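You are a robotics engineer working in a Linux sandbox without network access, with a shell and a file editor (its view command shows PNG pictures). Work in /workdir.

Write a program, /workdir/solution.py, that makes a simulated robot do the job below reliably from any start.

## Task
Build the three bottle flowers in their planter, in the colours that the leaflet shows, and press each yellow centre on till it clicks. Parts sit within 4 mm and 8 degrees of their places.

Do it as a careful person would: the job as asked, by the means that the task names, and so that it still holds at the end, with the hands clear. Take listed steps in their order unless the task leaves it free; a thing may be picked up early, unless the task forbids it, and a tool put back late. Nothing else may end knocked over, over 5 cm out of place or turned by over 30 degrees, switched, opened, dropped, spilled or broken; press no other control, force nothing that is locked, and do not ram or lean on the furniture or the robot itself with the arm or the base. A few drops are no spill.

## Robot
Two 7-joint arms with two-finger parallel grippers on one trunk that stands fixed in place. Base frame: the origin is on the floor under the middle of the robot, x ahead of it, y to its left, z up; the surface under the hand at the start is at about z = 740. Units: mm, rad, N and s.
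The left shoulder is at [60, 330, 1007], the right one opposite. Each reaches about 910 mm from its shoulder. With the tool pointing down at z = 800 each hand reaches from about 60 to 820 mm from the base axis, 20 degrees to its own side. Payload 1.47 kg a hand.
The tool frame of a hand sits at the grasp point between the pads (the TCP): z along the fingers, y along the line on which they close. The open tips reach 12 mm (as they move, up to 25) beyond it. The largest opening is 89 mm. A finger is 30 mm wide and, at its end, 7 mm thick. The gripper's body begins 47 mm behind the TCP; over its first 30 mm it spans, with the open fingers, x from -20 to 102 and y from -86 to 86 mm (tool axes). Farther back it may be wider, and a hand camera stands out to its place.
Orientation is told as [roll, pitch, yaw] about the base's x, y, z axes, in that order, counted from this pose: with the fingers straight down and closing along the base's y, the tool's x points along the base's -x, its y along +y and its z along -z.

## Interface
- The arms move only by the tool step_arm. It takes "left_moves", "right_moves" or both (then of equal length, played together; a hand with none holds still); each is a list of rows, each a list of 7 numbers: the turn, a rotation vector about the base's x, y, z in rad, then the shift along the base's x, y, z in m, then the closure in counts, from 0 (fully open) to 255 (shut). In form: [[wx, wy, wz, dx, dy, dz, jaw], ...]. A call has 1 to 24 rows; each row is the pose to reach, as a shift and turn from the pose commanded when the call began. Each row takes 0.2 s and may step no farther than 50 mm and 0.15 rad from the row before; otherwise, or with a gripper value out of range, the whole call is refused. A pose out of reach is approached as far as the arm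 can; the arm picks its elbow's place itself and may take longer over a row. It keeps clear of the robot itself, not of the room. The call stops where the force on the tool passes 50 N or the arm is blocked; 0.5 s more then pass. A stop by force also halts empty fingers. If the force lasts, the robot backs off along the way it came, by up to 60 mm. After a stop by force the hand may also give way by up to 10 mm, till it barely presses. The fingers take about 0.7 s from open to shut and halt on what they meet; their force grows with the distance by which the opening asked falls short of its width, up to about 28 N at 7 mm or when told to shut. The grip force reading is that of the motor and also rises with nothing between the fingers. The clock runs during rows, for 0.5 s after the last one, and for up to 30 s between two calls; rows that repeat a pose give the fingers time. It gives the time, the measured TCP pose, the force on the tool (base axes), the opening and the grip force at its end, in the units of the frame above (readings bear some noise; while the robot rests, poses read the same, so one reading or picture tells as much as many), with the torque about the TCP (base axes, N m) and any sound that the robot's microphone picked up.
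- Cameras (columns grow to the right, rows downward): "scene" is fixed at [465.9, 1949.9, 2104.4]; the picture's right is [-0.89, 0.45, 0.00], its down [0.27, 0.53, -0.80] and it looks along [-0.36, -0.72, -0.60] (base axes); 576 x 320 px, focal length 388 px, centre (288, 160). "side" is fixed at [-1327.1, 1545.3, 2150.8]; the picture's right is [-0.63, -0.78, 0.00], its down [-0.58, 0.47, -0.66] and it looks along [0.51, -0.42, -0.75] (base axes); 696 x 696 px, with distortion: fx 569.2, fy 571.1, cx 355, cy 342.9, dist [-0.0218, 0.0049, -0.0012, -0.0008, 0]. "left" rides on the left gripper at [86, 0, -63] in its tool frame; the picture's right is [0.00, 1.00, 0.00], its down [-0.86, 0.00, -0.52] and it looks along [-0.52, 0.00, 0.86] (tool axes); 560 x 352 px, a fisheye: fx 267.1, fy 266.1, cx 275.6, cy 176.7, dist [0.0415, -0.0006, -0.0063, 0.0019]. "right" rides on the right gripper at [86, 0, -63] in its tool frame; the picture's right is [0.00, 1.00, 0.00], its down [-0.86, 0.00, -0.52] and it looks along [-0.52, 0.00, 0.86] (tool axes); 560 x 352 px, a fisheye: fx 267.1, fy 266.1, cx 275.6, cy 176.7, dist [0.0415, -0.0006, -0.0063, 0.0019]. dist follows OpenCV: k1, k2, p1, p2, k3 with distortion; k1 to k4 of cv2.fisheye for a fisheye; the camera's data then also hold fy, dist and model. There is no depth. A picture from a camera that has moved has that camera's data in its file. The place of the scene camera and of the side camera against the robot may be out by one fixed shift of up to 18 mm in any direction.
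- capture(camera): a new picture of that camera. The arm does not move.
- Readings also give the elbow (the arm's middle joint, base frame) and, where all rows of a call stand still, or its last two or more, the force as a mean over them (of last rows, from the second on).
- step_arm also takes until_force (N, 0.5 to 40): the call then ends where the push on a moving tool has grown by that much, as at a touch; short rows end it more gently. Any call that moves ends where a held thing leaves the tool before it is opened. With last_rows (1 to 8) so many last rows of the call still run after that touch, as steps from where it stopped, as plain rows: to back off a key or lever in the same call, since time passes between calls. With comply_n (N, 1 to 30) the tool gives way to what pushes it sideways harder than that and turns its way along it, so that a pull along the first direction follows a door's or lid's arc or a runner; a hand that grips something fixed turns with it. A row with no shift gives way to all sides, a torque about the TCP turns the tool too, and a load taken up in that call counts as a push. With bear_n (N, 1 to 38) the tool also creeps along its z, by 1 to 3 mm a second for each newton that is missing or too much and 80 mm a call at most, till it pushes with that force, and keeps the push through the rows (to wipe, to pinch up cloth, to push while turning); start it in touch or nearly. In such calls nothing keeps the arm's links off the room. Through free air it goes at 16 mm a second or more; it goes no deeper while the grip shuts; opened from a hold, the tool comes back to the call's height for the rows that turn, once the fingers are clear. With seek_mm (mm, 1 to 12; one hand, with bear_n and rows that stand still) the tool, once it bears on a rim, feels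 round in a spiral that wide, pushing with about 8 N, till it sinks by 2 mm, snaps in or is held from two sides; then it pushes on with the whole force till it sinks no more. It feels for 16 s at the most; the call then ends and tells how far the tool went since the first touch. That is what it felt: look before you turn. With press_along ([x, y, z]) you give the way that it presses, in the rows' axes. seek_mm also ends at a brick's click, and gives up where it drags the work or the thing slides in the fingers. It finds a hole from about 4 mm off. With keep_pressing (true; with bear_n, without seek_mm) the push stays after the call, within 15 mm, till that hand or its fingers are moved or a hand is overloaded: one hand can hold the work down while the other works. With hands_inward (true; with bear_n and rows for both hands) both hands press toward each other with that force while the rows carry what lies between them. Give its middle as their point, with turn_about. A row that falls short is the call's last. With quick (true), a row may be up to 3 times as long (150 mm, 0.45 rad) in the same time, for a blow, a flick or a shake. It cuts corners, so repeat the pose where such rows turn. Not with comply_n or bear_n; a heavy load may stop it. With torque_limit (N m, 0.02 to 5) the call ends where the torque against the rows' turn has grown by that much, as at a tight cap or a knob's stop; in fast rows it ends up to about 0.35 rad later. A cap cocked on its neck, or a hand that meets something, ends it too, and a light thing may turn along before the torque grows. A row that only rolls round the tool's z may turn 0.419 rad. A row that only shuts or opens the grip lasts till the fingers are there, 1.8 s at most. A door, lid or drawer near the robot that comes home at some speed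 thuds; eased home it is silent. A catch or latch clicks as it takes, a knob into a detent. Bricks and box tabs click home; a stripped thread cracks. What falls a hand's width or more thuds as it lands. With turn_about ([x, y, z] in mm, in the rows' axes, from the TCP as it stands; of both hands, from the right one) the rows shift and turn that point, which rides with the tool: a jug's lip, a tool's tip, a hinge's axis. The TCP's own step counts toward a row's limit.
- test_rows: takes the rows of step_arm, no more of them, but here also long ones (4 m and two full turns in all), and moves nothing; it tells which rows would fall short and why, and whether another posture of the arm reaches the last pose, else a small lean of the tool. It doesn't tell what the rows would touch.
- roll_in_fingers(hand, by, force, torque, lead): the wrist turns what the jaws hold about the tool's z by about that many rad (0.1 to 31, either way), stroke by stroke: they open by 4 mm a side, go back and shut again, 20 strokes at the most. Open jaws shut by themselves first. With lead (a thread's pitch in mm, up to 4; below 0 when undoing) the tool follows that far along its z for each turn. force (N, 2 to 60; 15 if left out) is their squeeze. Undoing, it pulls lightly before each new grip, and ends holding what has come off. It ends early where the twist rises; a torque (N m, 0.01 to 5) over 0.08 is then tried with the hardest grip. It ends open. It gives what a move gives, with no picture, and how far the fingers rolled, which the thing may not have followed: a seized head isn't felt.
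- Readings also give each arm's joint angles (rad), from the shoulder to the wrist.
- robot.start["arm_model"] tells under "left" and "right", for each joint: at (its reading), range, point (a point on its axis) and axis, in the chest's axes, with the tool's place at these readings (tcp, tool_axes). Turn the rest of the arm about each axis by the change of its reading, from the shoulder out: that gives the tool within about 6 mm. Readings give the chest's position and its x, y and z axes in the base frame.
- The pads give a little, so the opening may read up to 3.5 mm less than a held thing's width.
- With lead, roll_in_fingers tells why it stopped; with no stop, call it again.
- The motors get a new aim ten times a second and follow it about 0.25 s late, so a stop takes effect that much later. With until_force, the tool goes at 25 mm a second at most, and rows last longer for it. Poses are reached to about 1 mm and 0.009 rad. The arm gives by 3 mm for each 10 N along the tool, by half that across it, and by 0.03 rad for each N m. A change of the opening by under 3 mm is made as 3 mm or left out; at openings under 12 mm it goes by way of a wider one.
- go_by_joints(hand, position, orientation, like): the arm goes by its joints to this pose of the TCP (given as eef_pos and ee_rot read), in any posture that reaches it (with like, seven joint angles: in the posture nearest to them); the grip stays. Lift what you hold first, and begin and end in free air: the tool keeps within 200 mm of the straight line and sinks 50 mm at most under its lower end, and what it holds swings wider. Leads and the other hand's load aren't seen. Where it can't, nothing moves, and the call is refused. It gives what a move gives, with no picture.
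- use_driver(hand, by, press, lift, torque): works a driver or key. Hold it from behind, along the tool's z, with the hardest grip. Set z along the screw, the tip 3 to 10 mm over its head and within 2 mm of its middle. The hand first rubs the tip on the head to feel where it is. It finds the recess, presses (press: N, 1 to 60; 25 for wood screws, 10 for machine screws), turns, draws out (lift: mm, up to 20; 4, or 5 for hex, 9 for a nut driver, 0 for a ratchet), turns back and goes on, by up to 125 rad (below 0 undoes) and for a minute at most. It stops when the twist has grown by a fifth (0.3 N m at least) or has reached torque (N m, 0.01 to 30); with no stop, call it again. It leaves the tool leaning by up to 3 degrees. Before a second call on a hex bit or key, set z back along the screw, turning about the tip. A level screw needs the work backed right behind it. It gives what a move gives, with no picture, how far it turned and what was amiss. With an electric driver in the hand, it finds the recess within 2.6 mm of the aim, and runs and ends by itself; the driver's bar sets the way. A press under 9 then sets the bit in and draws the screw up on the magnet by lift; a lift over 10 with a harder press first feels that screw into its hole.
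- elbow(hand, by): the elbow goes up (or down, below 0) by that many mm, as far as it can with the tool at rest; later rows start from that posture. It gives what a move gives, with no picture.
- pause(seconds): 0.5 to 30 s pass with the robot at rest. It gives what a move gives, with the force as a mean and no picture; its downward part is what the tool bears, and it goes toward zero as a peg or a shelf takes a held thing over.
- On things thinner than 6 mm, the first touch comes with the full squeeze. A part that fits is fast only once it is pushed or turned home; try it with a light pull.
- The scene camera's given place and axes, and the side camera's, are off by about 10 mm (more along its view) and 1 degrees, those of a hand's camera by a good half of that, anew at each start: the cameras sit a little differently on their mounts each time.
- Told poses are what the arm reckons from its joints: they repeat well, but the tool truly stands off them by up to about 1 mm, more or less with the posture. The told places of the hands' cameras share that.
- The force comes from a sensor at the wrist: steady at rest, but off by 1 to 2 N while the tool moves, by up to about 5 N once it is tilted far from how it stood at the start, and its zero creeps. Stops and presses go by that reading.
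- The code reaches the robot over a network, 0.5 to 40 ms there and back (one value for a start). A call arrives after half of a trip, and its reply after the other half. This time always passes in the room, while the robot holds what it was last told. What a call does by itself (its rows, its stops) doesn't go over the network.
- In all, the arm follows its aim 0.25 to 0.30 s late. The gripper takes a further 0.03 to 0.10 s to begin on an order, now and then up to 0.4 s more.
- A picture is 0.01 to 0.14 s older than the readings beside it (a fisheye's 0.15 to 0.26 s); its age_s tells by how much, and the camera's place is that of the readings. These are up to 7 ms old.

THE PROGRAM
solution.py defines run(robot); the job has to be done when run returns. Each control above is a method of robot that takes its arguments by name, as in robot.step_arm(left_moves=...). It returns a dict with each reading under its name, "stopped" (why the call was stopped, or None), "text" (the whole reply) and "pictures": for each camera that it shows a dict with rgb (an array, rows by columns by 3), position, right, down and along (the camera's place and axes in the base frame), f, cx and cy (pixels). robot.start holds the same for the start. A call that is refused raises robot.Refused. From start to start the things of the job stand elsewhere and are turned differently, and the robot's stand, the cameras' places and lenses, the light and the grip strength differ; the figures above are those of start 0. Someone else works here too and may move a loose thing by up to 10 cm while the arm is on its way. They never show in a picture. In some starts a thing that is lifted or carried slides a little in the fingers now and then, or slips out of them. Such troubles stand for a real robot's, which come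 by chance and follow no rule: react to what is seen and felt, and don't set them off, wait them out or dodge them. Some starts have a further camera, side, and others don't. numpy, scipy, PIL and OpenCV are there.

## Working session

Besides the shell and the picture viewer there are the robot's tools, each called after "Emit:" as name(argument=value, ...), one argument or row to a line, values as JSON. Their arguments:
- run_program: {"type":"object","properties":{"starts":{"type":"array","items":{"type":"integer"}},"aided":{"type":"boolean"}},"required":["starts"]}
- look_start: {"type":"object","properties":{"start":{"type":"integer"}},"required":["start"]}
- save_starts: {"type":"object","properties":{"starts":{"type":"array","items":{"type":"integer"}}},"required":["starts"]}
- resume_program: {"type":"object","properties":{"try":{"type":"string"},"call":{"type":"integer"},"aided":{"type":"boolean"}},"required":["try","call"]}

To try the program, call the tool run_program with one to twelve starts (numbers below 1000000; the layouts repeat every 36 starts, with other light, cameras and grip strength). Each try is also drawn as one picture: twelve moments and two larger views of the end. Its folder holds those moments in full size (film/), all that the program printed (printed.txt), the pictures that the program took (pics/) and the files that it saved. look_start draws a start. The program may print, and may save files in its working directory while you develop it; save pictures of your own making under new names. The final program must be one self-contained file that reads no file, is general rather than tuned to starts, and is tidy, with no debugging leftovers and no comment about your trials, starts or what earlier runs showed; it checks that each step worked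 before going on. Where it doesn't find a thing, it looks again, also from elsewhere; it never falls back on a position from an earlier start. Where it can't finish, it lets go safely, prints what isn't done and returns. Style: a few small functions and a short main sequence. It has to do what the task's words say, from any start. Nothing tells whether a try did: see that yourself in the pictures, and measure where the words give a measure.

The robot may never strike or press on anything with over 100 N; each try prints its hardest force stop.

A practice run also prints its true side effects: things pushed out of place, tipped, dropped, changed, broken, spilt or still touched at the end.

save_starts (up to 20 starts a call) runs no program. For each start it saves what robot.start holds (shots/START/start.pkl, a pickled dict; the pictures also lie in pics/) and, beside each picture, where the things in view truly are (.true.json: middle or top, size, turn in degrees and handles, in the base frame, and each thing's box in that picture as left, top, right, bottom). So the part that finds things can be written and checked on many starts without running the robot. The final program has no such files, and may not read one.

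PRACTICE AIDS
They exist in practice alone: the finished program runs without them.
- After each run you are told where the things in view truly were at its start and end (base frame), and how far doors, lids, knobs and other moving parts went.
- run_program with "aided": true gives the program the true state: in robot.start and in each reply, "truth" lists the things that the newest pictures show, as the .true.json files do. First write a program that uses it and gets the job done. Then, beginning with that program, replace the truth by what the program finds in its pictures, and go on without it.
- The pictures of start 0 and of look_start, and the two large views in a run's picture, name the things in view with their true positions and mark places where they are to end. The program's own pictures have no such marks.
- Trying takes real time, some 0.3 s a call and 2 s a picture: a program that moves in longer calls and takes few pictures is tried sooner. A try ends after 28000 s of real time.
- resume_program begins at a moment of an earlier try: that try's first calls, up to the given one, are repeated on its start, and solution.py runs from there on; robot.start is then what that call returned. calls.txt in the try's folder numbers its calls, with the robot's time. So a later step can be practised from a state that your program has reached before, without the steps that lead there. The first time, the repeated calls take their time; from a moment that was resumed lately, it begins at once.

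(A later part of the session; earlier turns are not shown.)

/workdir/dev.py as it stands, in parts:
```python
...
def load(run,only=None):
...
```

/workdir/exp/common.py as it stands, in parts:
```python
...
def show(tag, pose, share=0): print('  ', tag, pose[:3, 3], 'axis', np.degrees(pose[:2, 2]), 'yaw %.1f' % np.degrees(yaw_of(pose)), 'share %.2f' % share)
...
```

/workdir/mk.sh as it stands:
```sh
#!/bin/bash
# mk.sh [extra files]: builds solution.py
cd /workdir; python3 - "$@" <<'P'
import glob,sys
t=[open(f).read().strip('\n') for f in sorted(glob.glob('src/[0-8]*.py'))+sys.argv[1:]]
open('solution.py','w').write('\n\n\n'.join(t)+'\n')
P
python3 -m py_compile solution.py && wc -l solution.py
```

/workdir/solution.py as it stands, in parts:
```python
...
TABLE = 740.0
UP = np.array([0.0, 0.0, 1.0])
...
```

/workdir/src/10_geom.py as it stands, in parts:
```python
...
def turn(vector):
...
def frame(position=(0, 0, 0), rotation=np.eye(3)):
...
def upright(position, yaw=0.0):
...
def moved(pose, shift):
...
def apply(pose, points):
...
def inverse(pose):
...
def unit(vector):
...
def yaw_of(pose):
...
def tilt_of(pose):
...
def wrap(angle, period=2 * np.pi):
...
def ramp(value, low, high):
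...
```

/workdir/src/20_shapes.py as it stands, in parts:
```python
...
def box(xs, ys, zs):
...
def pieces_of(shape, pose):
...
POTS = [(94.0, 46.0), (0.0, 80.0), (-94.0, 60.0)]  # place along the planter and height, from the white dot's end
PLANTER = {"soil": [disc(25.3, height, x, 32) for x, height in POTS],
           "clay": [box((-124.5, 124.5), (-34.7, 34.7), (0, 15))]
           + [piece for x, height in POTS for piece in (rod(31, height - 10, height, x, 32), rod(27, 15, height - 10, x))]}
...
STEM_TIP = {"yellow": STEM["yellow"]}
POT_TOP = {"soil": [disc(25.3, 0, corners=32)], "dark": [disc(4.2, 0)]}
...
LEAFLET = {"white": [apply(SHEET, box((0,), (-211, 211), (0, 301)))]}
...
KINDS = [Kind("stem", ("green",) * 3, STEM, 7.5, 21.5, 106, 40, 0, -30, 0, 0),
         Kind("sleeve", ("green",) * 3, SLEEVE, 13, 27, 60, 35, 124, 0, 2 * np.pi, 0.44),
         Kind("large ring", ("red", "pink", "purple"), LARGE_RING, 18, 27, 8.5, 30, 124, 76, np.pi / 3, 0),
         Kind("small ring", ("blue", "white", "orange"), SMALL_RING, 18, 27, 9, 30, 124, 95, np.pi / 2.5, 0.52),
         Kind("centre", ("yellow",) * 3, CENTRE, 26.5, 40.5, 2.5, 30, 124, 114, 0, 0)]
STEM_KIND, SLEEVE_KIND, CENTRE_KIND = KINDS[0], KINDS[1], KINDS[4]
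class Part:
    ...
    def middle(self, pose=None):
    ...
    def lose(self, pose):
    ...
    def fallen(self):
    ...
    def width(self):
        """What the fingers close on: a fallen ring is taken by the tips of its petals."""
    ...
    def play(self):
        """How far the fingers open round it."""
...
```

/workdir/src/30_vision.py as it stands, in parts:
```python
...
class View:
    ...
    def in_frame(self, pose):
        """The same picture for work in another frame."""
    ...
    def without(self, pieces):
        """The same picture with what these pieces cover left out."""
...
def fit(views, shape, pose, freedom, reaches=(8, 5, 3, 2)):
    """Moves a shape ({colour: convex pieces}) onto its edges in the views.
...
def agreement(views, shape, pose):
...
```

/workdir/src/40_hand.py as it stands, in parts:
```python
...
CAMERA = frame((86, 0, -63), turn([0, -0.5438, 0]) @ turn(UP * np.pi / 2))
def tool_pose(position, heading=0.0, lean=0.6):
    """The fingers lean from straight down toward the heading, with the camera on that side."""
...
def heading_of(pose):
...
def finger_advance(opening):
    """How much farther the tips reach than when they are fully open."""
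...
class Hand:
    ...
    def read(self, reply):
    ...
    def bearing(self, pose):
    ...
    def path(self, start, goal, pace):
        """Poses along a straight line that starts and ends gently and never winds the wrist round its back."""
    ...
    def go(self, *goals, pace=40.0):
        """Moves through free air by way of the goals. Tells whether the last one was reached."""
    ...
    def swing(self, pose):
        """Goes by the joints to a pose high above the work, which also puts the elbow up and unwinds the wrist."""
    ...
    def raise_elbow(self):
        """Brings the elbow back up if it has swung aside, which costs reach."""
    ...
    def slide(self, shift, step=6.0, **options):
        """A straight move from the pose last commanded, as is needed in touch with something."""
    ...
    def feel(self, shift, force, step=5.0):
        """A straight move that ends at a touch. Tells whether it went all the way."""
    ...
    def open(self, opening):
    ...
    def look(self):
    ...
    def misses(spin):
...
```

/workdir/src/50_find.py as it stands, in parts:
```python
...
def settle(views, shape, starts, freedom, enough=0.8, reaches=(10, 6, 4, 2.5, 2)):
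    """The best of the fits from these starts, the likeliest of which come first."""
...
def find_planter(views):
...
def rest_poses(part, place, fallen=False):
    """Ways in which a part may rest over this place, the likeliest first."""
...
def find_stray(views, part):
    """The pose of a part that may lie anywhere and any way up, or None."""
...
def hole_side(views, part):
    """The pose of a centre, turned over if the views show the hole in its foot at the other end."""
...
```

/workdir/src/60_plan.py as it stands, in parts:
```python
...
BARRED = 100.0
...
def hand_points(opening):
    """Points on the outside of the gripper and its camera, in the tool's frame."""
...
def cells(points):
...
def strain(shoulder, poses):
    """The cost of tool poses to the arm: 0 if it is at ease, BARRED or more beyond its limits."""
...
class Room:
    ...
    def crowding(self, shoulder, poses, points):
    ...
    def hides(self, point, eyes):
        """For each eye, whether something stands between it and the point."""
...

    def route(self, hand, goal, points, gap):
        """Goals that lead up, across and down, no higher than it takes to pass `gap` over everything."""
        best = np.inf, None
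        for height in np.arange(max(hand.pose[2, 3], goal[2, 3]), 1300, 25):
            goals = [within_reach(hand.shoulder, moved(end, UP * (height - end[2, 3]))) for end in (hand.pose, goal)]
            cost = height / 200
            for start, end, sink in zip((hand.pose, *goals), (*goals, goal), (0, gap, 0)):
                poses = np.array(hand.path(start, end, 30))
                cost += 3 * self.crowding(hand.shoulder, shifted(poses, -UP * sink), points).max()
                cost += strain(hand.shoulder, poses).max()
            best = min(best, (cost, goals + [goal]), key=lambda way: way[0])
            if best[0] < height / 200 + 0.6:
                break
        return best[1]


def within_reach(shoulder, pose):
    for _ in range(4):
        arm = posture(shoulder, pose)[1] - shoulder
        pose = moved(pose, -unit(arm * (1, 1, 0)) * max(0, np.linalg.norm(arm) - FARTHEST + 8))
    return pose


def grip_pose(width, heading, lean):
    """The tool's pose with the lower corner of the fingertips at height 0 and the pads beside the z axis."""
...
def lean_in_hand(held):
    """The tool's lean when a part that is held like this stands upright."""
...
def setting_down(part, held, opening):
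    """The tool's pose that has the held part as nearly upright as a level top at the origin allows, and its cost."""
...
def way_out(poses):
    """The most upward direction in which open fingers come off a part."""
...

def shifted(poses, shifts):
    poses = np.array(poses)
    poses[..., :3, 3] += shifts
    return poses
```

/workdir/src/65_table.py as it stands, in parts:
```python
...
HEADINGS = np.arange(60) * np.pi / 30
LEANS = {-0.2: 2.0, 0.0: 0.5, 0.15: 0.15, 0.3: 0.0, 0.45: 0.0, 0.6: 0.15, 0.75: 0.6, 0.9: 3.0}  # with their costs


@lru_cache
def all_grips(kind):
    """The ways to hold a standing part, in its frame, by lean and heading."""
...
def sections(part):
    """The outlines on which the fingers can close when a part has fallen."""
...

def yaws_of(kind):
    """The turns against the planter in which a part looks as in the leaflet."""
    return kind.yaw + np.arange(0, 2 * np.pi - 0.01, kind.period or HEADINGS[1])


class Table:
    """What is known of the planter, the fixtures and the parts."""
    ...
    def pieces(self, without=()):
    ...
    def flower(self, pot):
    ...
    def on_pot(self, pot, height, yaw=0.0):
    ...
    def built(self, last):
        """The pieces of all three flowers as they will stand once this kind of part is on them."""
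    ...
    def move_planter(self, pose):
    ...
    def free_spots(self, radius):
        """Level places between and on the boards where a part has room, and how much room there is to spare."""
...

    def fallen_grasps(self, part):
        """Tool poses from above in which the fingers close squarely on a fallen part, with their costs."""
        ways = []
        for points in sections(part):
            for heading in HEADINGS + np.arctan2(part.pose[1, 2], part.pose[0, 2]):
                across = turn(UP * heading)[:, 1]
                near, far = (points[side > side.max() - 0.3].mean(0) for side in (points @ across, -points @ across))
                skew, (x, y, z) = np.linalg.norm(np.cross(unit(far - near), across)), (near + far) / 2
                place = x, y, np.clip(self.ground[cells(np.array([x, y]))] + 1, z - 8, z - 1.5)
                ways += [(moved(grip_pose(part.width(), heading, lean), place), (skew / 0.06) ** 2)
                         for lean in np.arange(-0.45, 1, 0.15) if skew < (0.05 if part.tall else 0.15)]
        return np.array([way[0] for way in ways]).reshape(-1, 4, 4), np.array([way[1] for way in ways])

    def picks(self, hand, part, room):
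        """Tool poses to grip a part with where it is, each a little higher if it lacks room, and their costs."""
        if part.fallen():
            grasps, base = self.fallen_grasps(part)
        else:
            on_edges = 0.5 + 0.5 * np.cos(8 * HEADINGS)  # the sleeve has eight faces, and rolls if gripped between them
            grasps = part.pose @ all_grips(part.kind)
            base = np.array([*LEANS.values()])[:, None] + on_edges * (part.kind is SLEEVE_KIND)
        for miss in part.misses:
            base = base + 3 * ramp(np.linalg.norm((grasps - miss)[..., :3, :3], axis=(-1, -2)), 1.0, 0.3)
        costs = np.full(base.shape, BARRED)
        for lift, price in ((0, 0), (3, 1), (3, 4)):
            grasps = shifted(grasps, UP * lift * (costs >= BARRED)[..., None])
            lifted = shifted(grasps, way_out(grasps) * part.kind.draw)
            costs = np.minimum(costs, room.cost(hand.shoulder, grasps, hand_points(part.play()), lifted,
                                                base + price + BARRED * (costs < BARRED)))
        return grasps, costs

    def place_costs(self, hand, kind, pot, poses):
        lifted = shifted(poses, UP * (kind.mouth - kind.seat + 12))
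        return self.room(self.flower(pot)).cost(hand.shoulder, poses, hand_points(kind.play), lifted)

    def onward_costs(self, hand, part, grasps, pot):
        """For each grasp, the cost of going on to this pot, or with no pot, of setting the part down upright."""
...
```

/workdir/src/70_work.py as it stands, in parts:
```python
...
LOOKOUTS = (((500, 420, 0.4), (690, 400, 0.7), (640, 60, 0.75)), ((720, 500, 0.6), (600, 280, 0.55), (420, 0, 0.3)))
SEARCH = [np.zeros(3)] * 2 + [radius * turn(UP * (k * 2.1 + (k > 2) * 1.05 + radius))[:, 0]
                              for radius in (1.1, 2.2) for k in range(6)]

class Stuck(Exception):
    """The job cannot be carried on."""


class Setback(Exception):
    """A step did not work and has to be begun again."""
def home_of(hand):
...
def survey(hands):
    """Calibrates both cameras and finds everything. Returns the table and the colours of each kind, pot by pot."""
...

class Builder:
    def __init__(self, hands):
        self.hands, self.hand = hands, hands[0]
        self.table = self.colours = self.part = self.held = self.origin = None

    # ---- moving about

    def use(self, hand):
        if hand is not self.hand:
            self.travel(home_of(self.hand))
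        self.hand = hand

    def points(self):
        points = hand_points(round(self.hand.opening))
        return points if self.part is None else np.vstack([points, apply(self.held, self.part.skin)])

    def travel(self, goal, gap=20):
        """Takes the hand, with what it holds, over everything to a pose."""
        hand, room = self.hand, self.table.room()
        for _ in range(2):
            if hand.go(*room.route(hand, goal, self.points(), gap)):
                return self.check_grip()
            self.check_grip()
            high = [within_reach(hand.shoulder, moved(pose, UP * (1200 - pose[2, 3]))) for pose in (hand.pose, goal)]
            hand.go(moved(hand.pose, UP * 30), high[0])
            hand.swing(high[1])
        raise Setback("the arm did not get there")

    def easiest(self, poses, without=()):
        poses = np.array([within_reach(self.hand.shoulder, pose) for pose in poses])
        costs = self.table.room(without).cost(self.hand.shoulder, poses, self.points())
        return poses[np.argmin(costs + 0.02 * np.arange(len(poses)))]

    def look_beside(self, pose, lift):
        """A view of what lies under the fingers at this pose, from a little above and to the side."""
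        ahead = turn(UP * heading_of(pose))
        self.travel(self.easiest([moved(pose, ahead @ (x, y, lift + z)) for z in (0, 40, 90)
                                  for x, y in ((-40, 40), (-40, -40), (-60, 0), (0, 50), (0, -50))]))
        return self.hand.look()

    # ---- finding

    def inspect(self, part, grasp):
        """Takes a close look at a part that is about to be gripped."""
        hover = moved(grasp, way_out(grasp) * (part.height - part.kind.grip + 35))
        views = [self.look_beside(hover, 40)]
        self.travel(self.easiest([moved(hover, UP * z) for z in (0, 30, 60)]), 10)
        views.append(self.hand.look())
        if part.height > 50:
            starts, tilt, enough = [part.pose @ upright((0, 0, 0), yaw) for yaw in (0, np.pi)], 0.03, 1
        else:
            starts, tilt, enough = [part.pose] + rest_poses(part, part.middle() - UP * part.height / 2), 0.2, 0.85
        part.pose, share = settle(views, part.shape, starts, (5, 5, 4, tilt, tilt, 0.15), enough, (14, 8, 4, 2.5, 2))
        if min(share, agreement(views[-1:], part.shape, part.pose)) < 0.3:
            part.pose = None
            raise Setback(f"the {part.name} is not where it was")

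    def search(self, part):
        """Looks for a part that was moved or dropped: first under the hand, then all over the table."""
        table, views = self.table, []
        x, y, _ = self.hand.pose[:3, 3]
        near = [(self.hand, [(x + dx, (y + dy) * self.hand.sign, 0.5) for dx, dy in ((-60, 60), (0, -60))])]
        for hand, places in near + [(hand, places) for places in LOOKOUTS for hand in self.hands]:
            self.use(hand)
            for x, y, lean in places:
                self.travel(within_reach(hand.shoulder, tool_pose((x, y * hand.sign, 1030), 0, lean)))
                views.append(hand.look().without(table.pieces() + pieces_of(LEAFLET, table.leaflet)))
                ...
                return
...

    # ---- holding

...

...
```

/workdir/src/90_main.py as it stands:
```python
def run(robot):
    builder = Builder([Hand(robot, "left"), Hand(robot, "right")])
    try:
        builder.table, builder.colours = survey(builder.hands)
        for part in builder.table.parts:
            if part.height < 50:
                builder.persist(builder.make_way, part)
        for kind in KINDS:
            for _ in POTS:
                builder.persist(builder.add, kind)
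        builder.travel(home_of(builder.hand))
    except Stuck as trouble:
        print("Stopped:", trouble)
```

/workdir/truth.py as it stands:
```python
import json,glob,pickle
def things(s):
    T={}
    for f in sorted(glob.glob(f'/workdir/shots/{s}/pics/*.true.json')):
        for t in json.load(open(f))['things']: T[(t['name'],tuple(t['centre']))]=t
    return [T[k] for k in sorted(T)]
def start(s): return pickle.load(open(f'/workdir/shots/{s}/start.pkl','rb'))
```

```bash
cd /workdir && python3 - <<'P'
def sub(f,a,b):
    t=open(f).read(); assert t.count(a)==1,(f,a,t.count(a)); open(f,'w').write(t.replace(a,b))
def tail(f,a,b):
    t=open(f).read(); assert t.count(a)==1,(f,a); open(f,'w').write(t[:t.index(a)]+b)
def between(f,a,z,b):
    t=open(f).read(); assert t.count(a)==1 and t.count(z)==1,(f,a,z); open(f,'w').write(t[:t.index(a)]+b+t[t.index(z):])
f='src/65_table.py'
between(f,'    def fallen_grasps(','    def picks(','''    def fallen_grasps(self, part):
        """Tool poses from above in which the fingers close squarely on a fallen part, with their costs."""
        grasps, costs = [], []
        for points in sections(part):
            ways = [(*contacts(points, heading), heading) for heading in HEADINGS + np.arctan2(*part.pose[1::-1, 2])]
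            for skew, point, heading in sorted(ways, key=lambda way: way[0])[:2 if part.tall else 24]:
                point[2] = np.clip(self.ground[cells(point)] + 1, point[2] - 8, point[2] - 1.5)
                grasps += [moved(grip_pose(part.width(), heading, lean), point) for lean in LOW_LEANS]
                costs += [min((skew / 0.08) ** 2, 20)] * len(LOW_LEANS)
        return np.array(grasps), np.array(costs)

''')
sub(f,'''  # with their costs
''','''  # with their costs
LOW_LEANS = np.arange(-0.45, 1, 0.15)  # as far as the hand can lean with its fingertips on the table
''')
sub(f,'''def yaws_of(''','''def contacts(points, heading):
    """How much askew the two points lie that level fingers meet first, and their middle."""
    across = turn(UP * heading)[:, 1]
    near, far = (points[side > side.max() - 0.3].mean(0) for side in (points @ across, -points @ across))
    return np.linalg.norm(np.cross(unit(far - near), across)), (near + far) / 2


def yaws_of(''')
sub(f,'''    def place_costs(''','''    def best_grasp(self, hand, part, pot, stay=0.0):
        """The cost and pose of the grasp that is easiest here and afterwards; `stay` favours the hand's present turn."""
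        grasps, costs = self.picks(hand, part, self.room([part]))
        costs += self.onward_costs(hand, part, grasps, pot) + stay * turned(grasps, hand.pose)
        return costs.min(), grasps[np.unravel_index(costs.argmin(), costs.shape)]

    def place_costs(''')
sub(f,'ramp(np.linalg.norm((grasps - miss)[..., :3, :3], axis=(-1, -2)), 1.0, 0.3)','ramp(turned(grasps, miss), 1.0, 0.3)')
f='src/60_plan.py'
sub(f,'''def shifted(''','''def turned(poses, other):
    """A measure of how far poses are turned from another: 1.4 for each radian."""
    return np.linalg.norm((poses - other)[..., :3, :3], axis=(-1, -2))


def shifted(''')
between(f,'    def route(self','def within_reach(','''    def route(self, hand, goal, points, gap):
        """Goals that lead up, across and down, no higher than it takes to pass `gap` over everything.

        Also tells whether the arm can follow them.
        """
        best = np.inf, None, False
        for height in np.arange(max(hand.pose[2, 3], goal[2, 3]), 1300, 25):
            goals = [within_reach(hand.shoulder, moved(end, UP * (height - end[2, 3]))) for end in (hand.pose, goal)]
            legs = [np.array(hand.path(start, end, 30)) for start, end in zip((hand.pose, *goals), (*goals, goal))]
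            strains = [strain(hand.shoulder, leg).max() for leg in legs]
            cost = height / 200 + sum(strains) + 3 * sum(self.crowding(hand.shoulder, shifted(leg, -UP * sink), points).max()
                                                         for leg, sink in zip(legs, (0, gap, 0)))
            best = min(best, (cost, goals + [goal], max(strains) < BARRED), key=lambda way: way[0])
            if best[0] < height / 200 + 0.6:
                break
        return best[1:]


''')
sub(f,'''def within_reach(shoulder, pose):''','''def within_reach(shoulder, pose, spare=8):''')
sub(f,'FARTHEST + 8))','FARTHEST + spare))')

f='src/70_work.py'
between(f,'SEARCH = ','class Stuck','''# Where to try round a mouth, the likeliest first; x runs along the hand's heading, where a held part is least sure.
PROBES = sorted((np.array([1.5 * x + 0.75 * (y % 2), 1.3 * y, 0]) for x in range(-5, 6) for y in range(-3, 4)),
                key=lambda offset: np.hypot(offset[0] / 1.5, offset[1]))[:27]


''')
tail(f,'class Builder:','''class Builder:
    def __init__(self, hands):
        self.hands, self.hand = hands, hands[0]
        self.table = self.colours = None
        self.part = None  # what the hand holds, with:
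        self.held = self.origin = self.width = self.play = None  # its pose in the tool and before, and two openings

    # ---- moving about

    def use(self, hand):
        if hand is not self.hand:
            self.travel(home_of(self.hand))
        self.hand = hand

    def points(self):
        points = hand_points(round(self.hand.opening))
        return points if self.part is None else np.vstack([points, apply(self.held, self.part.skin)])

    def travel(self, goal, gap=20):
        """Takes the hand, with what it holds, over everything to a pose."""
        hand, room = self.hand, self.table.room()
        for attempt in range(3):
            far = not hand.near(goal, 120)
            if far or attempt:
                hand.raise_elbow()
            goals, easy = room.route(hand, goal, self.points(), gap)
            arrived = (easy or attempt or not far) and hand.go(*goals)
            self.check_grip()
            if arrived:
                return
            high = [within_reach(hand.shoulder, moved(end, UP * (1200 - end[2, 3])), 60) for end in (hand.pose, goal)]
            hand.go(moved(hand.pose, UP * 30), high[0])
            if not hand.swing(high[1]) and hand.pose[2, 3] > 1100:
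                hand.swing(moved(home_of(hand), UP * 100))
        raise Setback("the arm did not get there")

    def easiest(self, poses, prices):
        poses = np.array([within_reach(self.hand.shoulder, pose) for pose in poses])
        return poses[np.argmin(self.table.room().cost(self.hand.shoulder, poses, self.points()) + prices)]

    def look_beside(self, pose, lift):
        """A view of what lies under the fingers at this pose, from a little above and to the side."""
        ahead = turn(UP * heading_of(pose))
        poses = [moved(pose, ahead @ (x, y, lift + z)) for z in (0, 40, 90)
                 for x, y in ((-40, 40), (-40, -40), (-60, 0), (0, 50), (0, -50))]
        self.travel(self.easiest(poses, 0.02 * np.arange(len(poses))))
        return self.hand.look()

    def look_at(self, point, distance, earlier=()):
        """A clear view of a point from about this distance, and from another side than the earlier views."""
        hand = self.hand
        tools = [tool_pose((0, 0, 0), hand.bearing(frame(point)) + heading, lean)
                 for heading in np.linspace(-1.2, 1.2, 7) for lean in (0.1, 0.35, 0.6, 0.85)]
        poses = np.array([moved(tool, point - apply(tool @ hand.camera, unit(np.array([aside, -0.15, 1])) * back))
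                          for tool in tools for aside in (-0.4, 0, 0.4) for back in distance * np.array([1, 1.3, 1.7])])
        eyes = (poses @ hand.camera)[:, :3, 3]
        prices = 2 * np.linalg.norm(eyes - point, axis=1) / distance + 3 * self.table.room().hides(point, eyes)
        prices += 0.1 * turned(poses, hand.pose) + BARRED * (strain(hand.shoulder, poses) >= BARRED)
        for view in earlier:
            prices += 3 * ramp(np.linalg.norm(unit(eyes - point) - unit(view.pose[:3, 3] - point), axis=1), 0.7, 0.2)
        self.travel(self.easiest(poses, prices))
        return hand.look()

    def look_about(self, point, distance, count, without):
        views = []
        for _ in range(count):
            view = self.look_at(point, distance, views)
            held = [] if self.part is None else pieces_of(self.part.shape, self.hand.pose @ self.held)
            views.append(view.without(pieces_of(LEAFLET, self.table.leaflet) + held + without))
        return views

    # ---- finding

    def inspect(self, part, grasp):
        """Takes a close look at a standing part that is about to be gripped, and tells whether it is there."""
        hover = moved(grasp, way_out(grasp) * (part.height - part.kind.grip + 35))
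        views = [self.look_beside(hover, 40)]
        self.travel(self.easiest([moved(hover, UP * z) for z in (0, 30, 60)], (0, 0.02, 0.04)), 10)
        views.append(self.hand.look())
        if part.tall:
            starts, tilt, enough = [part.pose @ upright((0, 0, 0), yaw) for yaw in (0, np.pi)], 0.03, 1
        else:
            starts, tilt, enough = [part.pose] + rest_poses(part, part.middle() - UP * part.height / 2), 0.2, 0.85
        pose, share = settle(views, part.shape, starts, (5, 5, 4, tilt, tilt, 0.15), enough, (14, 8, 4, 2.5, 2))
        part.pose = pose if min(share, agreement(views[-1:], part.shape, pose)) > 0.3 else None
        return part.pose is not None

    def look_for(self, part, place=None):
        """Looks from afar at a place, or closely at the part, which may lie any way up. Tells whether it shows."""
        point, distance = (part.middle(), 160 + part.height / 3) if place is None else (place, 330)
        views = self.look_about(point, distance, 3, self.table.pieces([part]))
        part.pose = find_stray(views, part)
        if part.pose is not None and part.kind is CENTRE_KIND:
            part.pose = hole_side(views, part)
        return part.pose is not None

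    def search(self, part):
        """Looks for a part that was moved or dropped: first where it was last, then all over the table."""
        first = np.append(part.last_seen[:2], TABLE)
        others = box((400, 720), (-520, -180, 180, 520), (TABLE,))
        for place in [first, *sorted(others, key=lambda place: np.linalg.norm(place - first))]:
            self.use(max(self.hands, key=lambda hand: hand.sign * place[1] + 200 * (hand is self.hand)))
            if self.look_for(part, place) and self.look_for(part):
                return
        raise Stuck(f"the {part.name} is lost")

    def find_planter_again(self):
        planter, share = find_planter(self.look_about(self.table.planter[:3, 3] + UP * 40, 380, 3, []))
        if share > 0.3:
            self.table.move_planter(planter)

    # ---- holding

    def holding(self):
        return self.hand.opening > 0.65 * self.width

    def check_grip(self):
        if self.part is not None and not self.holding():
            part, self.part = self.part, None
            part.lose(self.hand.pose @ self.held)
            raise Setback(f"the {part.name} has slipped out of the fingers")

    def measure_grip(self, view, wary=True):
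        """Finds how the part sits between the fingers; if wary, it takes a clearly better fit to change that."""
        views, shape, pads = [view.in_frame(self.hand.pose)], self.part.shape, frame(UP * 18)
        starts = [self.held] + [self.held @ upright((0, 0, 0), roll) for roll in (-0.35, 0.35) if self.part.kind.period]
        starts += [pads @ frame(rotation=turn([0, swing, 0])) @ inverse(pads) @ self.held for swing in (-0.2, 0.2)]
        starts += [moved(self.held, -self.hand.pose[2, :3] * sink) for sink in (5, 12)]
        enough, gain = (0.5, 0.15) if self.part.kind is STEM_KIND else (0.85, 0.08)
        held, share = settle(views, shape, starts, (2, 0.5, 2, 0.02, 0.08, 0.05), enough, (6, 4, 2.5, 2))
        if share > max(0.45, agreement(views, shape, self.held) + gain * wary):
            self.held = held

    def fetch(self, part, pot):
        """Picks a part up with a grip that suits this pot, or with no pot, setting it down upright."""
        hand, pose = self.hand, part.pose
        cost, grasp = self.table.best_grasp(hand, part, pot, 0.03)
        hand.open(part.play())
        if not (self.look_for(part) if part.fallen() or cost >= BARRED else self.inspect(part, grasp)):
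            part.lose(pose)
            raise Setback(f"the {part.name} is not where it was")
        cost, grasp = self.table.best_grasp(hand, part, pot, 0.3)
        if cost >= BARRED:
            raise Setback(f"no room to grip the {part.name}")
        self.grip(part, grasp)
        hand.feel(way_out(grasp) * part.kind.draw, 15)
        self.check_grip()
        self.measure_grip(hand.look(), wary=False)

    def grip(self, part, grasp):
        hand, out, width, self.play = self.hand, way_out(grasp), part.width(), part.play()
        top = apply(part.pose, part.corners)[:, 2].max() - apply(grasp, hand_points(width))[:, 2].min()
        if abs(hand.opening - self.play) > 3:
            hand.open(self.play)
        self.travel(moved(grasp, out * (top + 14)), 5)
        if not hand.feel((grasp - hand.pose)[:3, 3] - out * 3 * part.fallen(), 4, 3):
            hand.slide(out * (finger_advance(width) - finger_advance(self.play)))
        self.origin, self.held = part.pose, inverse(hand.pose) @ part.pose
        part.lose(part.pose)
        if hand.near(grasp, 6):
            hand.open(0)
            if abs(hand.opening - width) < max(4, width / 5):
                self.part, self.width = part, hand.opening
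                return
            hand.open(max(self.play, hand.opening + 6))
        part.misses.append(grasp)
        hand.slide(out * (top + 30))
        raise Setback(f"the fingers missed the {part.name}")

    def let_go(self, way):
        part, self.part = self.part, None
        part.pose = self.hand.pose @ self.held
        self.hand.open(self.play)
        above = self.table.room().levels[2][cells(self.hand.pose[:3, 3])] - apply(part.pose, UP * part.kind.grip)[2]
        self.hand.slide(way * np.clip(above + 30, 40, 100), 12)

    def foot(self):
        return (self.hand.pose @ self.held)[:3, 3]

    # ---- putting on

    def find_mouth(self, pot, views):
        """Where the foot of the held part has to enter and where it has to end, or None if that doesn't show."""
        table, kind = self.table, self.part.kind
        if kind in (STEM_KIND, SLEEVE_KIND):
            planter, share = fit(views, PLANTER, table.planter, (4, 4, 1.5, 0, 0, 0.03))
            if share < 0.45:
                return None
            table.move_planter(planter)
        if kind is STEM_KIND:
            pot_pose, share = fit(views, POT_TOP, table.on_pot(pot, 0), (1.5, 1.5, 0.5, 0, 0, 0), (3, 2))
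            return pot_pose[:3, 3], pot_pose[:3, 3] + UP * kind.seat
        stem, share = fit(views, STEM_TIP, table.on_pot(pot, STEM_KIND.seat), (4, 4, 1.5, 0, 0, 0), (14, 8, 4, 2.5, 2))
        mouth = stem[:3, 3] + UP * (kind.mouth - STEM_KIND.seat)
        end = table.on_pot(pot, 0)[:3, 3] if kind is SLEEVE_KIND else mouth + UP * (kind.seat - kind.mouth)
        return (mouth, end) if share > 0.3 else None

    def over(self, point, yaw):
        """The tool's pose with the held part upright and its foot at this point."""
        return upright(point, yaw_of(self.table.planter) + yaw) @ inverse(self.held)

    def mouth_views(self, pot, yaw):
        """Two views of a pot or its stem; where they can, with the hand turned as it will be when putting on."""
        if not -0.4 < lean_in_hand(self.held) < 0.85:
            return self.look_about(self.table.on_pot(pot, self.part.kind.mouth)[:3, 3], 210, 3, [])
        hover, views = self.over(self.table.on_pot(pot, self.part.kind.mouth + 14)[:3, 3], yaw), []
        for pose, lift in ((hover, 15), (moved(hover, turn(UP * heading_of(hover)) @ (-5, -50, 0)), 0)):
            view = self.look_beside(pose, lift)
            self.measure_grip(view)
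            views.append(view.without(pieces_of(self.part.shape, self.hand.pose @ self.held)))
        return views

    def bring(self, pot):
        """Carries the held part to its pot. Returns its turn, the mouth and the end of its way in."""
        hand, table, kind = self.hand, self.table, self.part.kind
        for _ in range(2):
            yaws = yaws_of(kind)
            poses = np.array([self.over(table.on_pot(pot, kind.seat)[:3, 3], yaw) for yaw in yaws])
            costs = table.place_costs(hand, kind, pot, poses) + 0.05 * turned(poses, hand.pose)
            if costs.min() >= BARRED:
                raise Setback(f"no room to put the {self.part.name} on")
            yaw = yaws[costs.argmin()]
            way = self.find_mouth(pot, self.mouth_views(pot, yaw))
            if way:
                return yaw, *way
            self.find_planter_again()
        raise Setback("the pot does not show")

    def thread(self, yaw, mouth, end):
        """Starts the held part into its hole or onto its stem, trying round the mouth if it stands on the rim."""
        hand, depth, rim = self.hand, min(14, (mouth - end)[2] - 4), mouth[2] + 2
        self.travel(self.over(mouth + UP * 12, yaw), 4)
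        for attempt, offset in enumerate(PROBES):
            if attempt % 9 == 0:
                self.measure_grip(hand.look(), wary=attempt == 0)
            aim = mouth + turn(UP * heading_of(hand.pose)) @ offset
            hand.go(self.over(np.append(aim[:2], rim + 3), yaw))
            for force in (4, 6):
                hand.feel(aim - UP * depth - self.foot(), force, 0.9)
                if self.foot()[2] < mouth[2] - depth + 1.5 or not self.holding():
                    return True
                if self.foot()[2] > mouth[2] - 2.5:
                    break
            rim = max(mouth[2], self.foot()[2])
            hand.slide(UP * (rim + (12 if attempt % 9 == 8 else 4) - self.foot()[2]))
        return False

    def lower(self, end):
        """Slides the threaded part down till it sits."""
        while self.holding() and self.foot()[2] > end[2] + 12:
            way = end - self.foot()
            if not self.hand.feel(way * min(90, -way[2] - 8) / -way[2], 6):
                break
        for force in (3, 6, 9):
            if self.holding() and self.foot()[2] > end[2] + 2.5:
                self.hand.feel(end - UP * 4 - self.foot(), force, 1.2)

    def press(self, force):
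        """Pushes straight down and eases off again. Tells whether there was a click."""
        hand = self.hand
        clicked = "snap" in hand.slide(-UP * (force + 14), 2, until_force=force)["text"]
        for _ in range(4):
            if hand.force[2] > 3:
                hand.slide(UP * hand.force[2] * 0.6)
        return clicked

    def press_with_fingertips(self, centre):
        hand = self.hand
        hand.open(0)
        points = apply(hand.pose, hand_points(0))
        tips = points[points[:, 2] < points[:, 2].min() + 1].mean(0)
        above = moved(hand.pose, apply(centre.pose, UP * (centre.height + 8)) - tips)
        clicked = any(hand.go(above) and self.press(force) for force in (25, 35))
        hand.go(moved(above, UP * 25))
        return clicked

    def sits(self, part, seat):
        """Looks at a part that was let go on its flower, and tells whether it is at its seat."""
        starts = [moved(seat, UP * lift) @ upright((0, 0, 0), roll)
                  for lift in (0, 8, 20, part.pose[2, 3] - seat[2, 3]) for roll in (0, -0.35, 0.35)]
        views = []
        for _ in range(3):
            views.append(self.look_at(part.middle(), 180, views) if views else self.hand.look())
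            pose, share = settle(views[-1:], part.shape, starts, (2, 2, 3, 0.01, 0.01, 0.1), 0.7, (8, 4, 2.5, 2))
            if share > 0.35:
                part.pose = pose
                twist = abs(wrap(yaw_of(pose) - yaw_of(seat), part.kind.period)) if part.kind.period else 0
                return pose[2, 3] < seat[2, 3] + (5 if part.kind is CENTRE_KIND else 3.5) and twist < 0.08
        part.lose(seat)
        raise Setback(f"the {part.name} is not on its flower")

    def put_on(self, pot):
        hand, part = self.hand, self.part
        for _ in range(2):
            yaw, mouth, end = self.bring(pot)
            if self.thread(yaw, mouth, end):
                break
        else:
            raise Setback(f"the {part.name} does not go on")
        seat = upright(end, yaw_of(self.table.planter) + yaw)
        if part.kind is CENTRE_KIND:
            clicked = self.holding() and self.press(22)
            self.let_go(way_out(hand.pose))
            self.sits(part, seat)
            part.sits = clicked or self.press_with_fingertips(part)
        else:
            for last in (False, False, True):
                self.lower(end)
                self.let_go(way_out(hand.pose))
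                part.sits = self.sits(part, seat)
                if part.sits or last:
                    break
                self.grip(part, upright(np.append(end[:2], part.pose[2, 3]), yaw_of(part.pose)) @ inverse(self.held))
                hand.go(self.over(self.foot() + UP * 5, yaw))
        part.pot, part.pose = pot, seat

    # ---- the order of things

    def put_aside(self, room):
        """Sets the held part down, as upright as may be, where it will be easy to take again."""
        hand, part, kind = self.hand, self.part, self.part.kind
        spots, spare = self.table.free_spots(max(part.radius, part.height / 2 * (kind is STEM_KIND)))
        level = setting_down(part, self.held, self.play)[0]
        if kind is STEM_KIND:
            level = moved(self.origin, UP * 4 - part.middle(self.origin)) @ inverse(self.held)
        poses = np.array([[upright(spot, yaw) @ level for yaw in HEADINGS[::5]] for spot in spots])
        prices = ramp(spare, 50, 0) + np.linalg.norm(spots - self.table.planter[:3, 3], axis=1) / 1000
        costs = room.cost(hand.shoulder, shifted(poses, UP * 2), hand_points(self.play), base=prices[:, None])
        goal = poses[np.unravel_index(costs.argmin(), costs.shape)]
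        if kind is STEM_KIND and tilt_of(self.origin) < 0.9:
            goal = self.origin @ inverse(self.held)
        self.travel(moved(goal, UP * kind.draw))
        hand.feel(-UP * (kind.draw + 4), 3, 2)
        self.check_grip()
        tipping = tilt_of(goal @ self.held) > 0.15
        self.let_go(-hand.pose[:3, 2] if tipping else way_out(hand.pose))
        if tipping:
            part.lose(part.pose)

    def rearrange(self, part, room):
        self.use(min(self.hands, key=lambda hand: self.table.best_grasp(hand, part, None)[0]))
        self.fetch(part, None)
        self.put_aside(room)

    def make_way(self, part):
        """Moves a part out now if the flowers would leave too little room to reach it later."""
        table, flowers = self.table, self.table.built(part.kind)
        rooms = table.room([part]), table.room([other for other in table.parts if other is part or other.tall], flowers)
        now, later = (min(table.picks(hand, part, room)[1].min() for hand in self.hands) for room in rooms)
        if later > max(2.5, now + 1) and now < BARRED:
            self.rearrange(part, table.room(extra=flowers))

    def choose(self, kind):
        """The cost, part, pot and hand to go on with: the hardest pair of the easiest pairing."""
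        table = self.table
        parts = [part for part in table.parts if part.kind is kind and part.pot is None]
        pots = [pot for pot in range(3) if all(part.kind is not kind for part in table.flower(pot))]
        ways = {(part, pot): min(((table.best_grasp(hand, part, pot)[0] + 0.15 * (hand is not self.hand), part, pot, hand)
                                  for hand in self.hands), key=lambda way: way[0])
                for part in parts for pot in pots if part.colour == self.colours[kind][pot]}
        pairings = [[ways[pair] for pair in zip(parts, order)] for order in permutations(pots)
                    if all(pair in ways for pair in zip(parts, order))]
        pairing = min(pairings, key=lambda pairs: sum(min(way[0], 20) for way in pairs))
        return max(pairing, key=lambda way: way[0] if way[0] < BARRED else -way[0])

    def add(self, kind):
        cost, part, pot, hand = self.choose(kind)
        if cost >= BARRED:
            self.rearrange(part, self.table.room([part]))
            raise Setback(f"the {part.name} had to be set right first")
        self.use(hand)
        self.fetch(part, pot)
        self.put_on(pot)

    def persist(self, step, subject):
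        """Does a step, and after a setback frees the hand, finds what has moved and does the step again."""
        for _ in range(12):
            try:
                if self.part is not None:
                    self.put_aside(self.table.room())
                for part in self.table.parts:
                    if part.pose is None:
                        self.search(part)
                return step(subject)
            except Setback as setback:
                print("Going on after a setback:", setback)
        raise Stuck("too many setbacks")

    def withdraw(self):
        """Sets down what is held, if anything, and takes the hand clear."""
        with suppress(Setback):
            if self.part is not None:
                self.put_aside(self.table.room())
        with suppress(Setback):
            self.travel(home_of(self.hand))
''')
open('src/90_main.py','w').write('''def run(robot):
    hands = [Hand(robot, "left"), Hand(robot, "right")]
    try:
        builder = Builder(hands, *survey(hands))
    except Stuck as trouble:
        print("Nothing was built;", trouble)
        return
    parts = builder.table.parts
    try:
        for part in parts:
            if not part.tall:
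                builder.persist(builder.make_way, part)
        for kind in KINDS:
            for _ in POTS:
                builder.persist(builder.add, kind)
    except (Stuck, robot.Refused) as trouble:
        print("Stopped:", trouble)
    builder.withdraw()
    undone = [part.name for part in parts if not part.sits]
    print("Not in place: " + ", ".join(undone) if undone else "All three flowers are built.")
''')
sub(f,'''    def __init__(self, hands):
        self.hands, self.hand = hands, hands[0]
        self.table = self.colours = None
''','''    def __init__(self, hands, table, colours):
        self.hands, self.hand, self.table, self.colours = hands, hands[0], table, colours
''')
P
./mk.sh src/90_main.py; sed -n 1,60p plan_test.py
```

```text
1547 solution.py
from dev import *
import truth,time,os
class H:
    def __init__(s,side): s.side=side; s.sign=1 if side=='left' else -1; s.shoulder=np.array([60,330*s.sign,1007.])
hands=[H('left'),H('right')]
NAME={'stem':'stem','sleeve':'sleeve','large ring':'large','small ring':'small','centre':'centre'}
def world(s):
    T=truth.things(s); P=[t for t in T if 'planter' in t['name']][0]; planter=upright([*P['centre'][:2],740],np.radians(P['yaw'])); parts=[]
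    for k in KINDS:
        for c,t in zip(k.colours,[t for t in T if NAME[k.name] in t['name']]):
            p=Part(k,c); p.pose=upright(np.array(t['centre'])-UP*p.height/2,np.radians(t['yaw'])); p.tilt=t['tilt']; parts.append(p)
    return Table(planter,upright(planter[:3,3]+[205,0,0]),np.zeros(GRID.shape[:2]),parts)
if __name__=='__main__':
  for s in map(int,sys.argv[1:]):
    W=world(s); out=[]; t0=time.time()
    for k in KINDS:
        parts=[p for p in W.parts if p.kind is k]; pots=[0,1,2]; o=[]
        while parts:
            B=W.best_grips(hands,parts,pots)
            if k.colours[0]==k.colours[1]: pairs=min((list(zip(parts,pp)) for pp in permutations(pots)),key=lambda prs:sum(min(B[x][0],20) for x in prs))
            else: pairs=[max([(p,q) for q in pots],key=lambda x:B[x][0]) for p in parts]; pairs=[(p,q) for (p,_),q in zip(pairs,pots)] if 0 else [(p,pots[(i+s)%len(pots)]) for i,p in enumerate(parts)]
            part,pot=max(pairs,key=lambda x:B[x][0] if B[x][0]<20 else -B[x][0]); c,h,g=B[part,pot]
            lean=np.arccos(-g[2,2]); o.append('%s%.1f/%.2f'%(h.side[0],c,lean)+(' <<%d,%d pick %.0f'%(*part.pose[:2,3],min(W.pick_costs(x,part).min() for x in hands)) if c>7 else ''))
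            part.pose=W.on_pot(pot,k.seat,k.yaw); part.pot=pot; parts.remove(part); pots.remove(pot)
        out.append(' '.join(o))
    print(s,' | '.join(out),flush=True)
```

```bash
cd /workdir && (python3 c48.py 014_start40 014_start42 014_start45 014_start49 014_start51 014_start52 014_start53 > v/o1.txt &  python3 c48.py 014_start55 013_start37 013_start38 013_start41 013_start43 013_start44 013_start46 > v/o2.txt; wait); cat > plan_test.py <<'P'
exec(open('dev.py').read())
import time
class H(Hand):
    def __init__(s,side): s.side=side; s.sign=1 if side=='left' else -1; s.shoulder=np.array([60,330*s.sign,1007.]); s.pose=home_of(s); s.opening=27; s.camera=CAMERA
COL={k:k.colours for k in KINDS}
def world(s):
    planter,leaflet,wood,ps=pickle.load(open(f'v/t{s}.pkl','rb')); parts=[]
    for n,c,p in ps:
        q=Part([k for k in KINDS if k.name==n][0],c); q.pose=p; parts.append(q)
    return Builder([H('left'),H('right')],Table(planter,leaflet,wood,parts),COL)
def aside(B,part,hand,grasp,room):
    T=B.table; held=inverse(grasp)@part.pose; play=part.play(); origin=part.pose; part.pose=None
    spots,spare=T.free_spots(part.radius); level,c=setting_down(part,held,play)
    poses=np.array([[upright(spot,yaw)@level for yaw in HEADINGS[::5]] for spot in spots])
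    costs=room.cost(hand.shoulder,shifted(poses,UP*2),hand_points(play),base=(ramp(spare,50,0)+np.linalg.norm(spots-T.planter[:3,3],axis=1)/1000)[:,None])
    goal=poses[np.unravel_index(costs.argmin(),costs.shape)]; part.pose=origin
    return costs.min(),goal,held
if __name__=='__main__':
  for s in map(int,sys.argv[1:]):
    B=world(s); T=B.table; t0=time.time(); out=[]
    def rearrange(part,room): 
        h=min(B.hands,key=lambda h:T.best_grasp(h,part,None)[0]); c,g=T.best_grasp(h,part,None); c2,goal,held=aside(B,part,h,g,room); out.append(f'[way {part.name} {c:.1f} {c2:.1f} to {(goal@held)[:2,3].round()}]'); part.pose=goal@held
    B.rearrange=rearrange
    for p in T.parts:
        if not p.tall: B.make_way(p)
    for k in KINDS:
        for _ in POTS:
            c,part,pot,h=B.choose(k); out.append('%s%.1f'%(h.side[0],c)); B.hand=h; part.pot=pot; part.pose=T.on_pot(pot,k.seat,k.yaw)
    print(s,*out,'%.0fs'%(time.time()-t0),flush=True)
P
(python3 plan_test.py 48 40 42 45 49 51 52 53 > v/o1.txt 2>&1 & python3 plan_test.py 55 37 38 41 43 44 46 > v/o2.txt 2>&1; wait); cat v/o1.txt v/o2.txt
```

```text
48 r0.2 r0.0 r0.0 r0.2 r0.2 r0.1 l0.4 r0.2 l0.2 r0.6 r0.2 r0.1 r1.5 l1.2 l100.1 27s
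40 r0.1 r0.0 r0.0 r0.5 r0.3 r0.3 l1.4 r0.6 l0.5 r0.3 l0.2 l0.0 r0.3 r0.1 r0.1 20s
42 [way yellow centre 0.2 0.6 to [ 575. -235.]] r0.1 r0.0 r0.0 r0.3 r0.2 r0.0 l0.3 r0.2 l0.3 l0.6 l0.2 l0.1 r1.6 r0.1 r0.0 26s
45 r0.2 r0.0 r0.0 r0.2 r0.2 r0.1 l1.6 l1.5 l0.3 l0.9 l0.6 l0.3 l1.4 r0.5 r0.0 27s
49 r0.2 r0.0 r0.0 r0.2 r0.1 r0.1 l0.4 l0.1 l0.1 l0.3 r0.2 l0.3 r0.5 l0.5 l0.3 28s
51 r0.4 r0.0 r0.0 r1.0 r0.2 r0.2 l1.1 l0.3 l0.0 r0.4 r0.3 r0.2 r1.1 r0.9 r0.3 28s
52 r0.2 r0.0 r0.0 l0.5 r0.2 r0.0 l0.3 r0.2 l0.2 l0.5 l0.2 l0.1 r0.3 r0.4 r0.0 24s
53 r0.2 r0.0 r0.0 r0.2 r0.1 r0.0 r0.7 r0.2 l0.2 l0.5 r0.2 l0.2 r0.7 r0.5 r0.2 24s
55 r0.2 r0.0 r0.0 r0.2 r0.1 r0.1 r0.8 l0.1 l0.1 l1.3 l0.3 l0.1 r0.9 l1.0 r0.2 28s
37 r0.1 r0.0 r0.0 r0.2 r0.1 r0.1 l0.5 r0.2 l0.1 l0.3 l0.2 l0.1 l0.6 r0.1 r0.0 27s
38 [way white small ring 0.9 0.9 to [650. 340.]] r0.6 r0.0 r0.0 l1.0 r0.4 r0.1 l0.3 l0.1 l0.0 l0.1 l0.0 l0.0 r0.5 l0.1 r0.2 21s
41 r0.2 r0.0 r0.0 r0.2 r0.2 r0.1 l0.3 l0.0 l0.0 l0.1 l0.1 l0.0 l0.7 r0.7 r0.5 28s
43 r0.3 r0.0 r0.0 l0.9 r0.4 r0.0 l3.3 l0.0 l0.0 l0.5 r0.2 l0.2 l1.0 l0.4 l0.0 24s
44 r0.2 r0.0 r0.0 r0.2 r0.1 r0.1 r1.6 r0.3 l0.1 r1.5 l0.6 l0.2 r0.7 l0.3 r0.4 26s
46 [way yellow centre 0.1 0.6 to [ 675. -285.]] r0.1 r0.0 r0.0 r0.0 r0.0 r0.0 l0.7 l0.5 l0.2 l0.4 r0.3 l0.3 r0.5 r0.2 r0.0 22s
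```

```bash
cd /workdir && cat > t.py <<'P'
__name__='x'; exec(open('plan_test.py').read())
B=world(48); T=B.table
part=[p for p in T.parts if p.kind is CENTRE_KIND and abs(p.pose[1,3]+373)<20][0]; print(part.pose)
h=B.hands[1]; room=T.room([part]); G=part.pose@all_grips(part.kind)
s=strain(h.shoulder,G); print((s<BARRED).sum(1))
for lift in (0,3,6,9,12,15):
    c=room.crowding(h.shoulder,shifted(G,UP*lift).reshape(-1,4,4),hand_points(part.play())).reshape(s.shape); print(lift,(c<BARRED).sum(1),((c+s)<BARRED).sum(1))
i,j=cells(part.pose[:3,3]); print((T.ground[i-10:i+14:2,j-16:j+16:2]-740).astype(int))
P
python3 t.py
```

```text
[[   0.87   -0.18   -0.46  364.27]
 [   0.28    0.95    0.14 -374.44]
 [   0.41   -0.25    0.88  748.04]
 [   0.      0.      0.      1.  ]]
[4 0 0 7 0 0 0 9]
0 [18  4 13 30 31 30 19 11] [1 0 0 3 0 0 0 0]
3 [51 50 58 60 59 59 47 28] [4 0 0 7 0 0 0 0]
6 [60 60 60 60 60 60 50 36] [4 0 0 7 0 0 0 3]
9 [60 60 60 60 60 60 60 42] [4 0 0 7 0 0 0 4]
12 [60 60 60 60 60 60 60 43] [4 0 0 7 0 0 0 4]
15 [60 60 60 60 60 60 60 45] [4 0 0 7 0 0 0 5]
[[0 0 0 0 0 0 0 0 0 0 0 0 0 0 0 0]
 [0 0 0 0 0 0 0 0 0 0 0 0 0 0 0 0]
 [0 0 0 0 0 0 0 0 0 0 0 0 0 0 0 0]
 [0 0 0 0 0 0 0 0 0 0 0 0 0 0 0 0]
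 [9 9 9 9 9 9 9 9 0 0 0 0 0 0 0 0]
 [9 9 9 9 9 9 9 9 9 9 9 9 9 9 9 9]
 [9 9 9 9 9 9 9 9 9 9 9 9 9 9 9 9]
 [9 9 9 9 9 9 9 9 9 9 9 9 9 9 9 9]
 [9 9 9 9 9 9 9 9 9 9 9 9 9 9 9 9]
 [9 9 9 9 9 9 9 9 9 9 9 9 9 9 9 9]
 [9 9 9 9 9 9 9 9 9 9 9 9 9 9 9 9]
 [9 9 9 9 9 9 9 9 9 9 9 9 9 9 9 9]]
```

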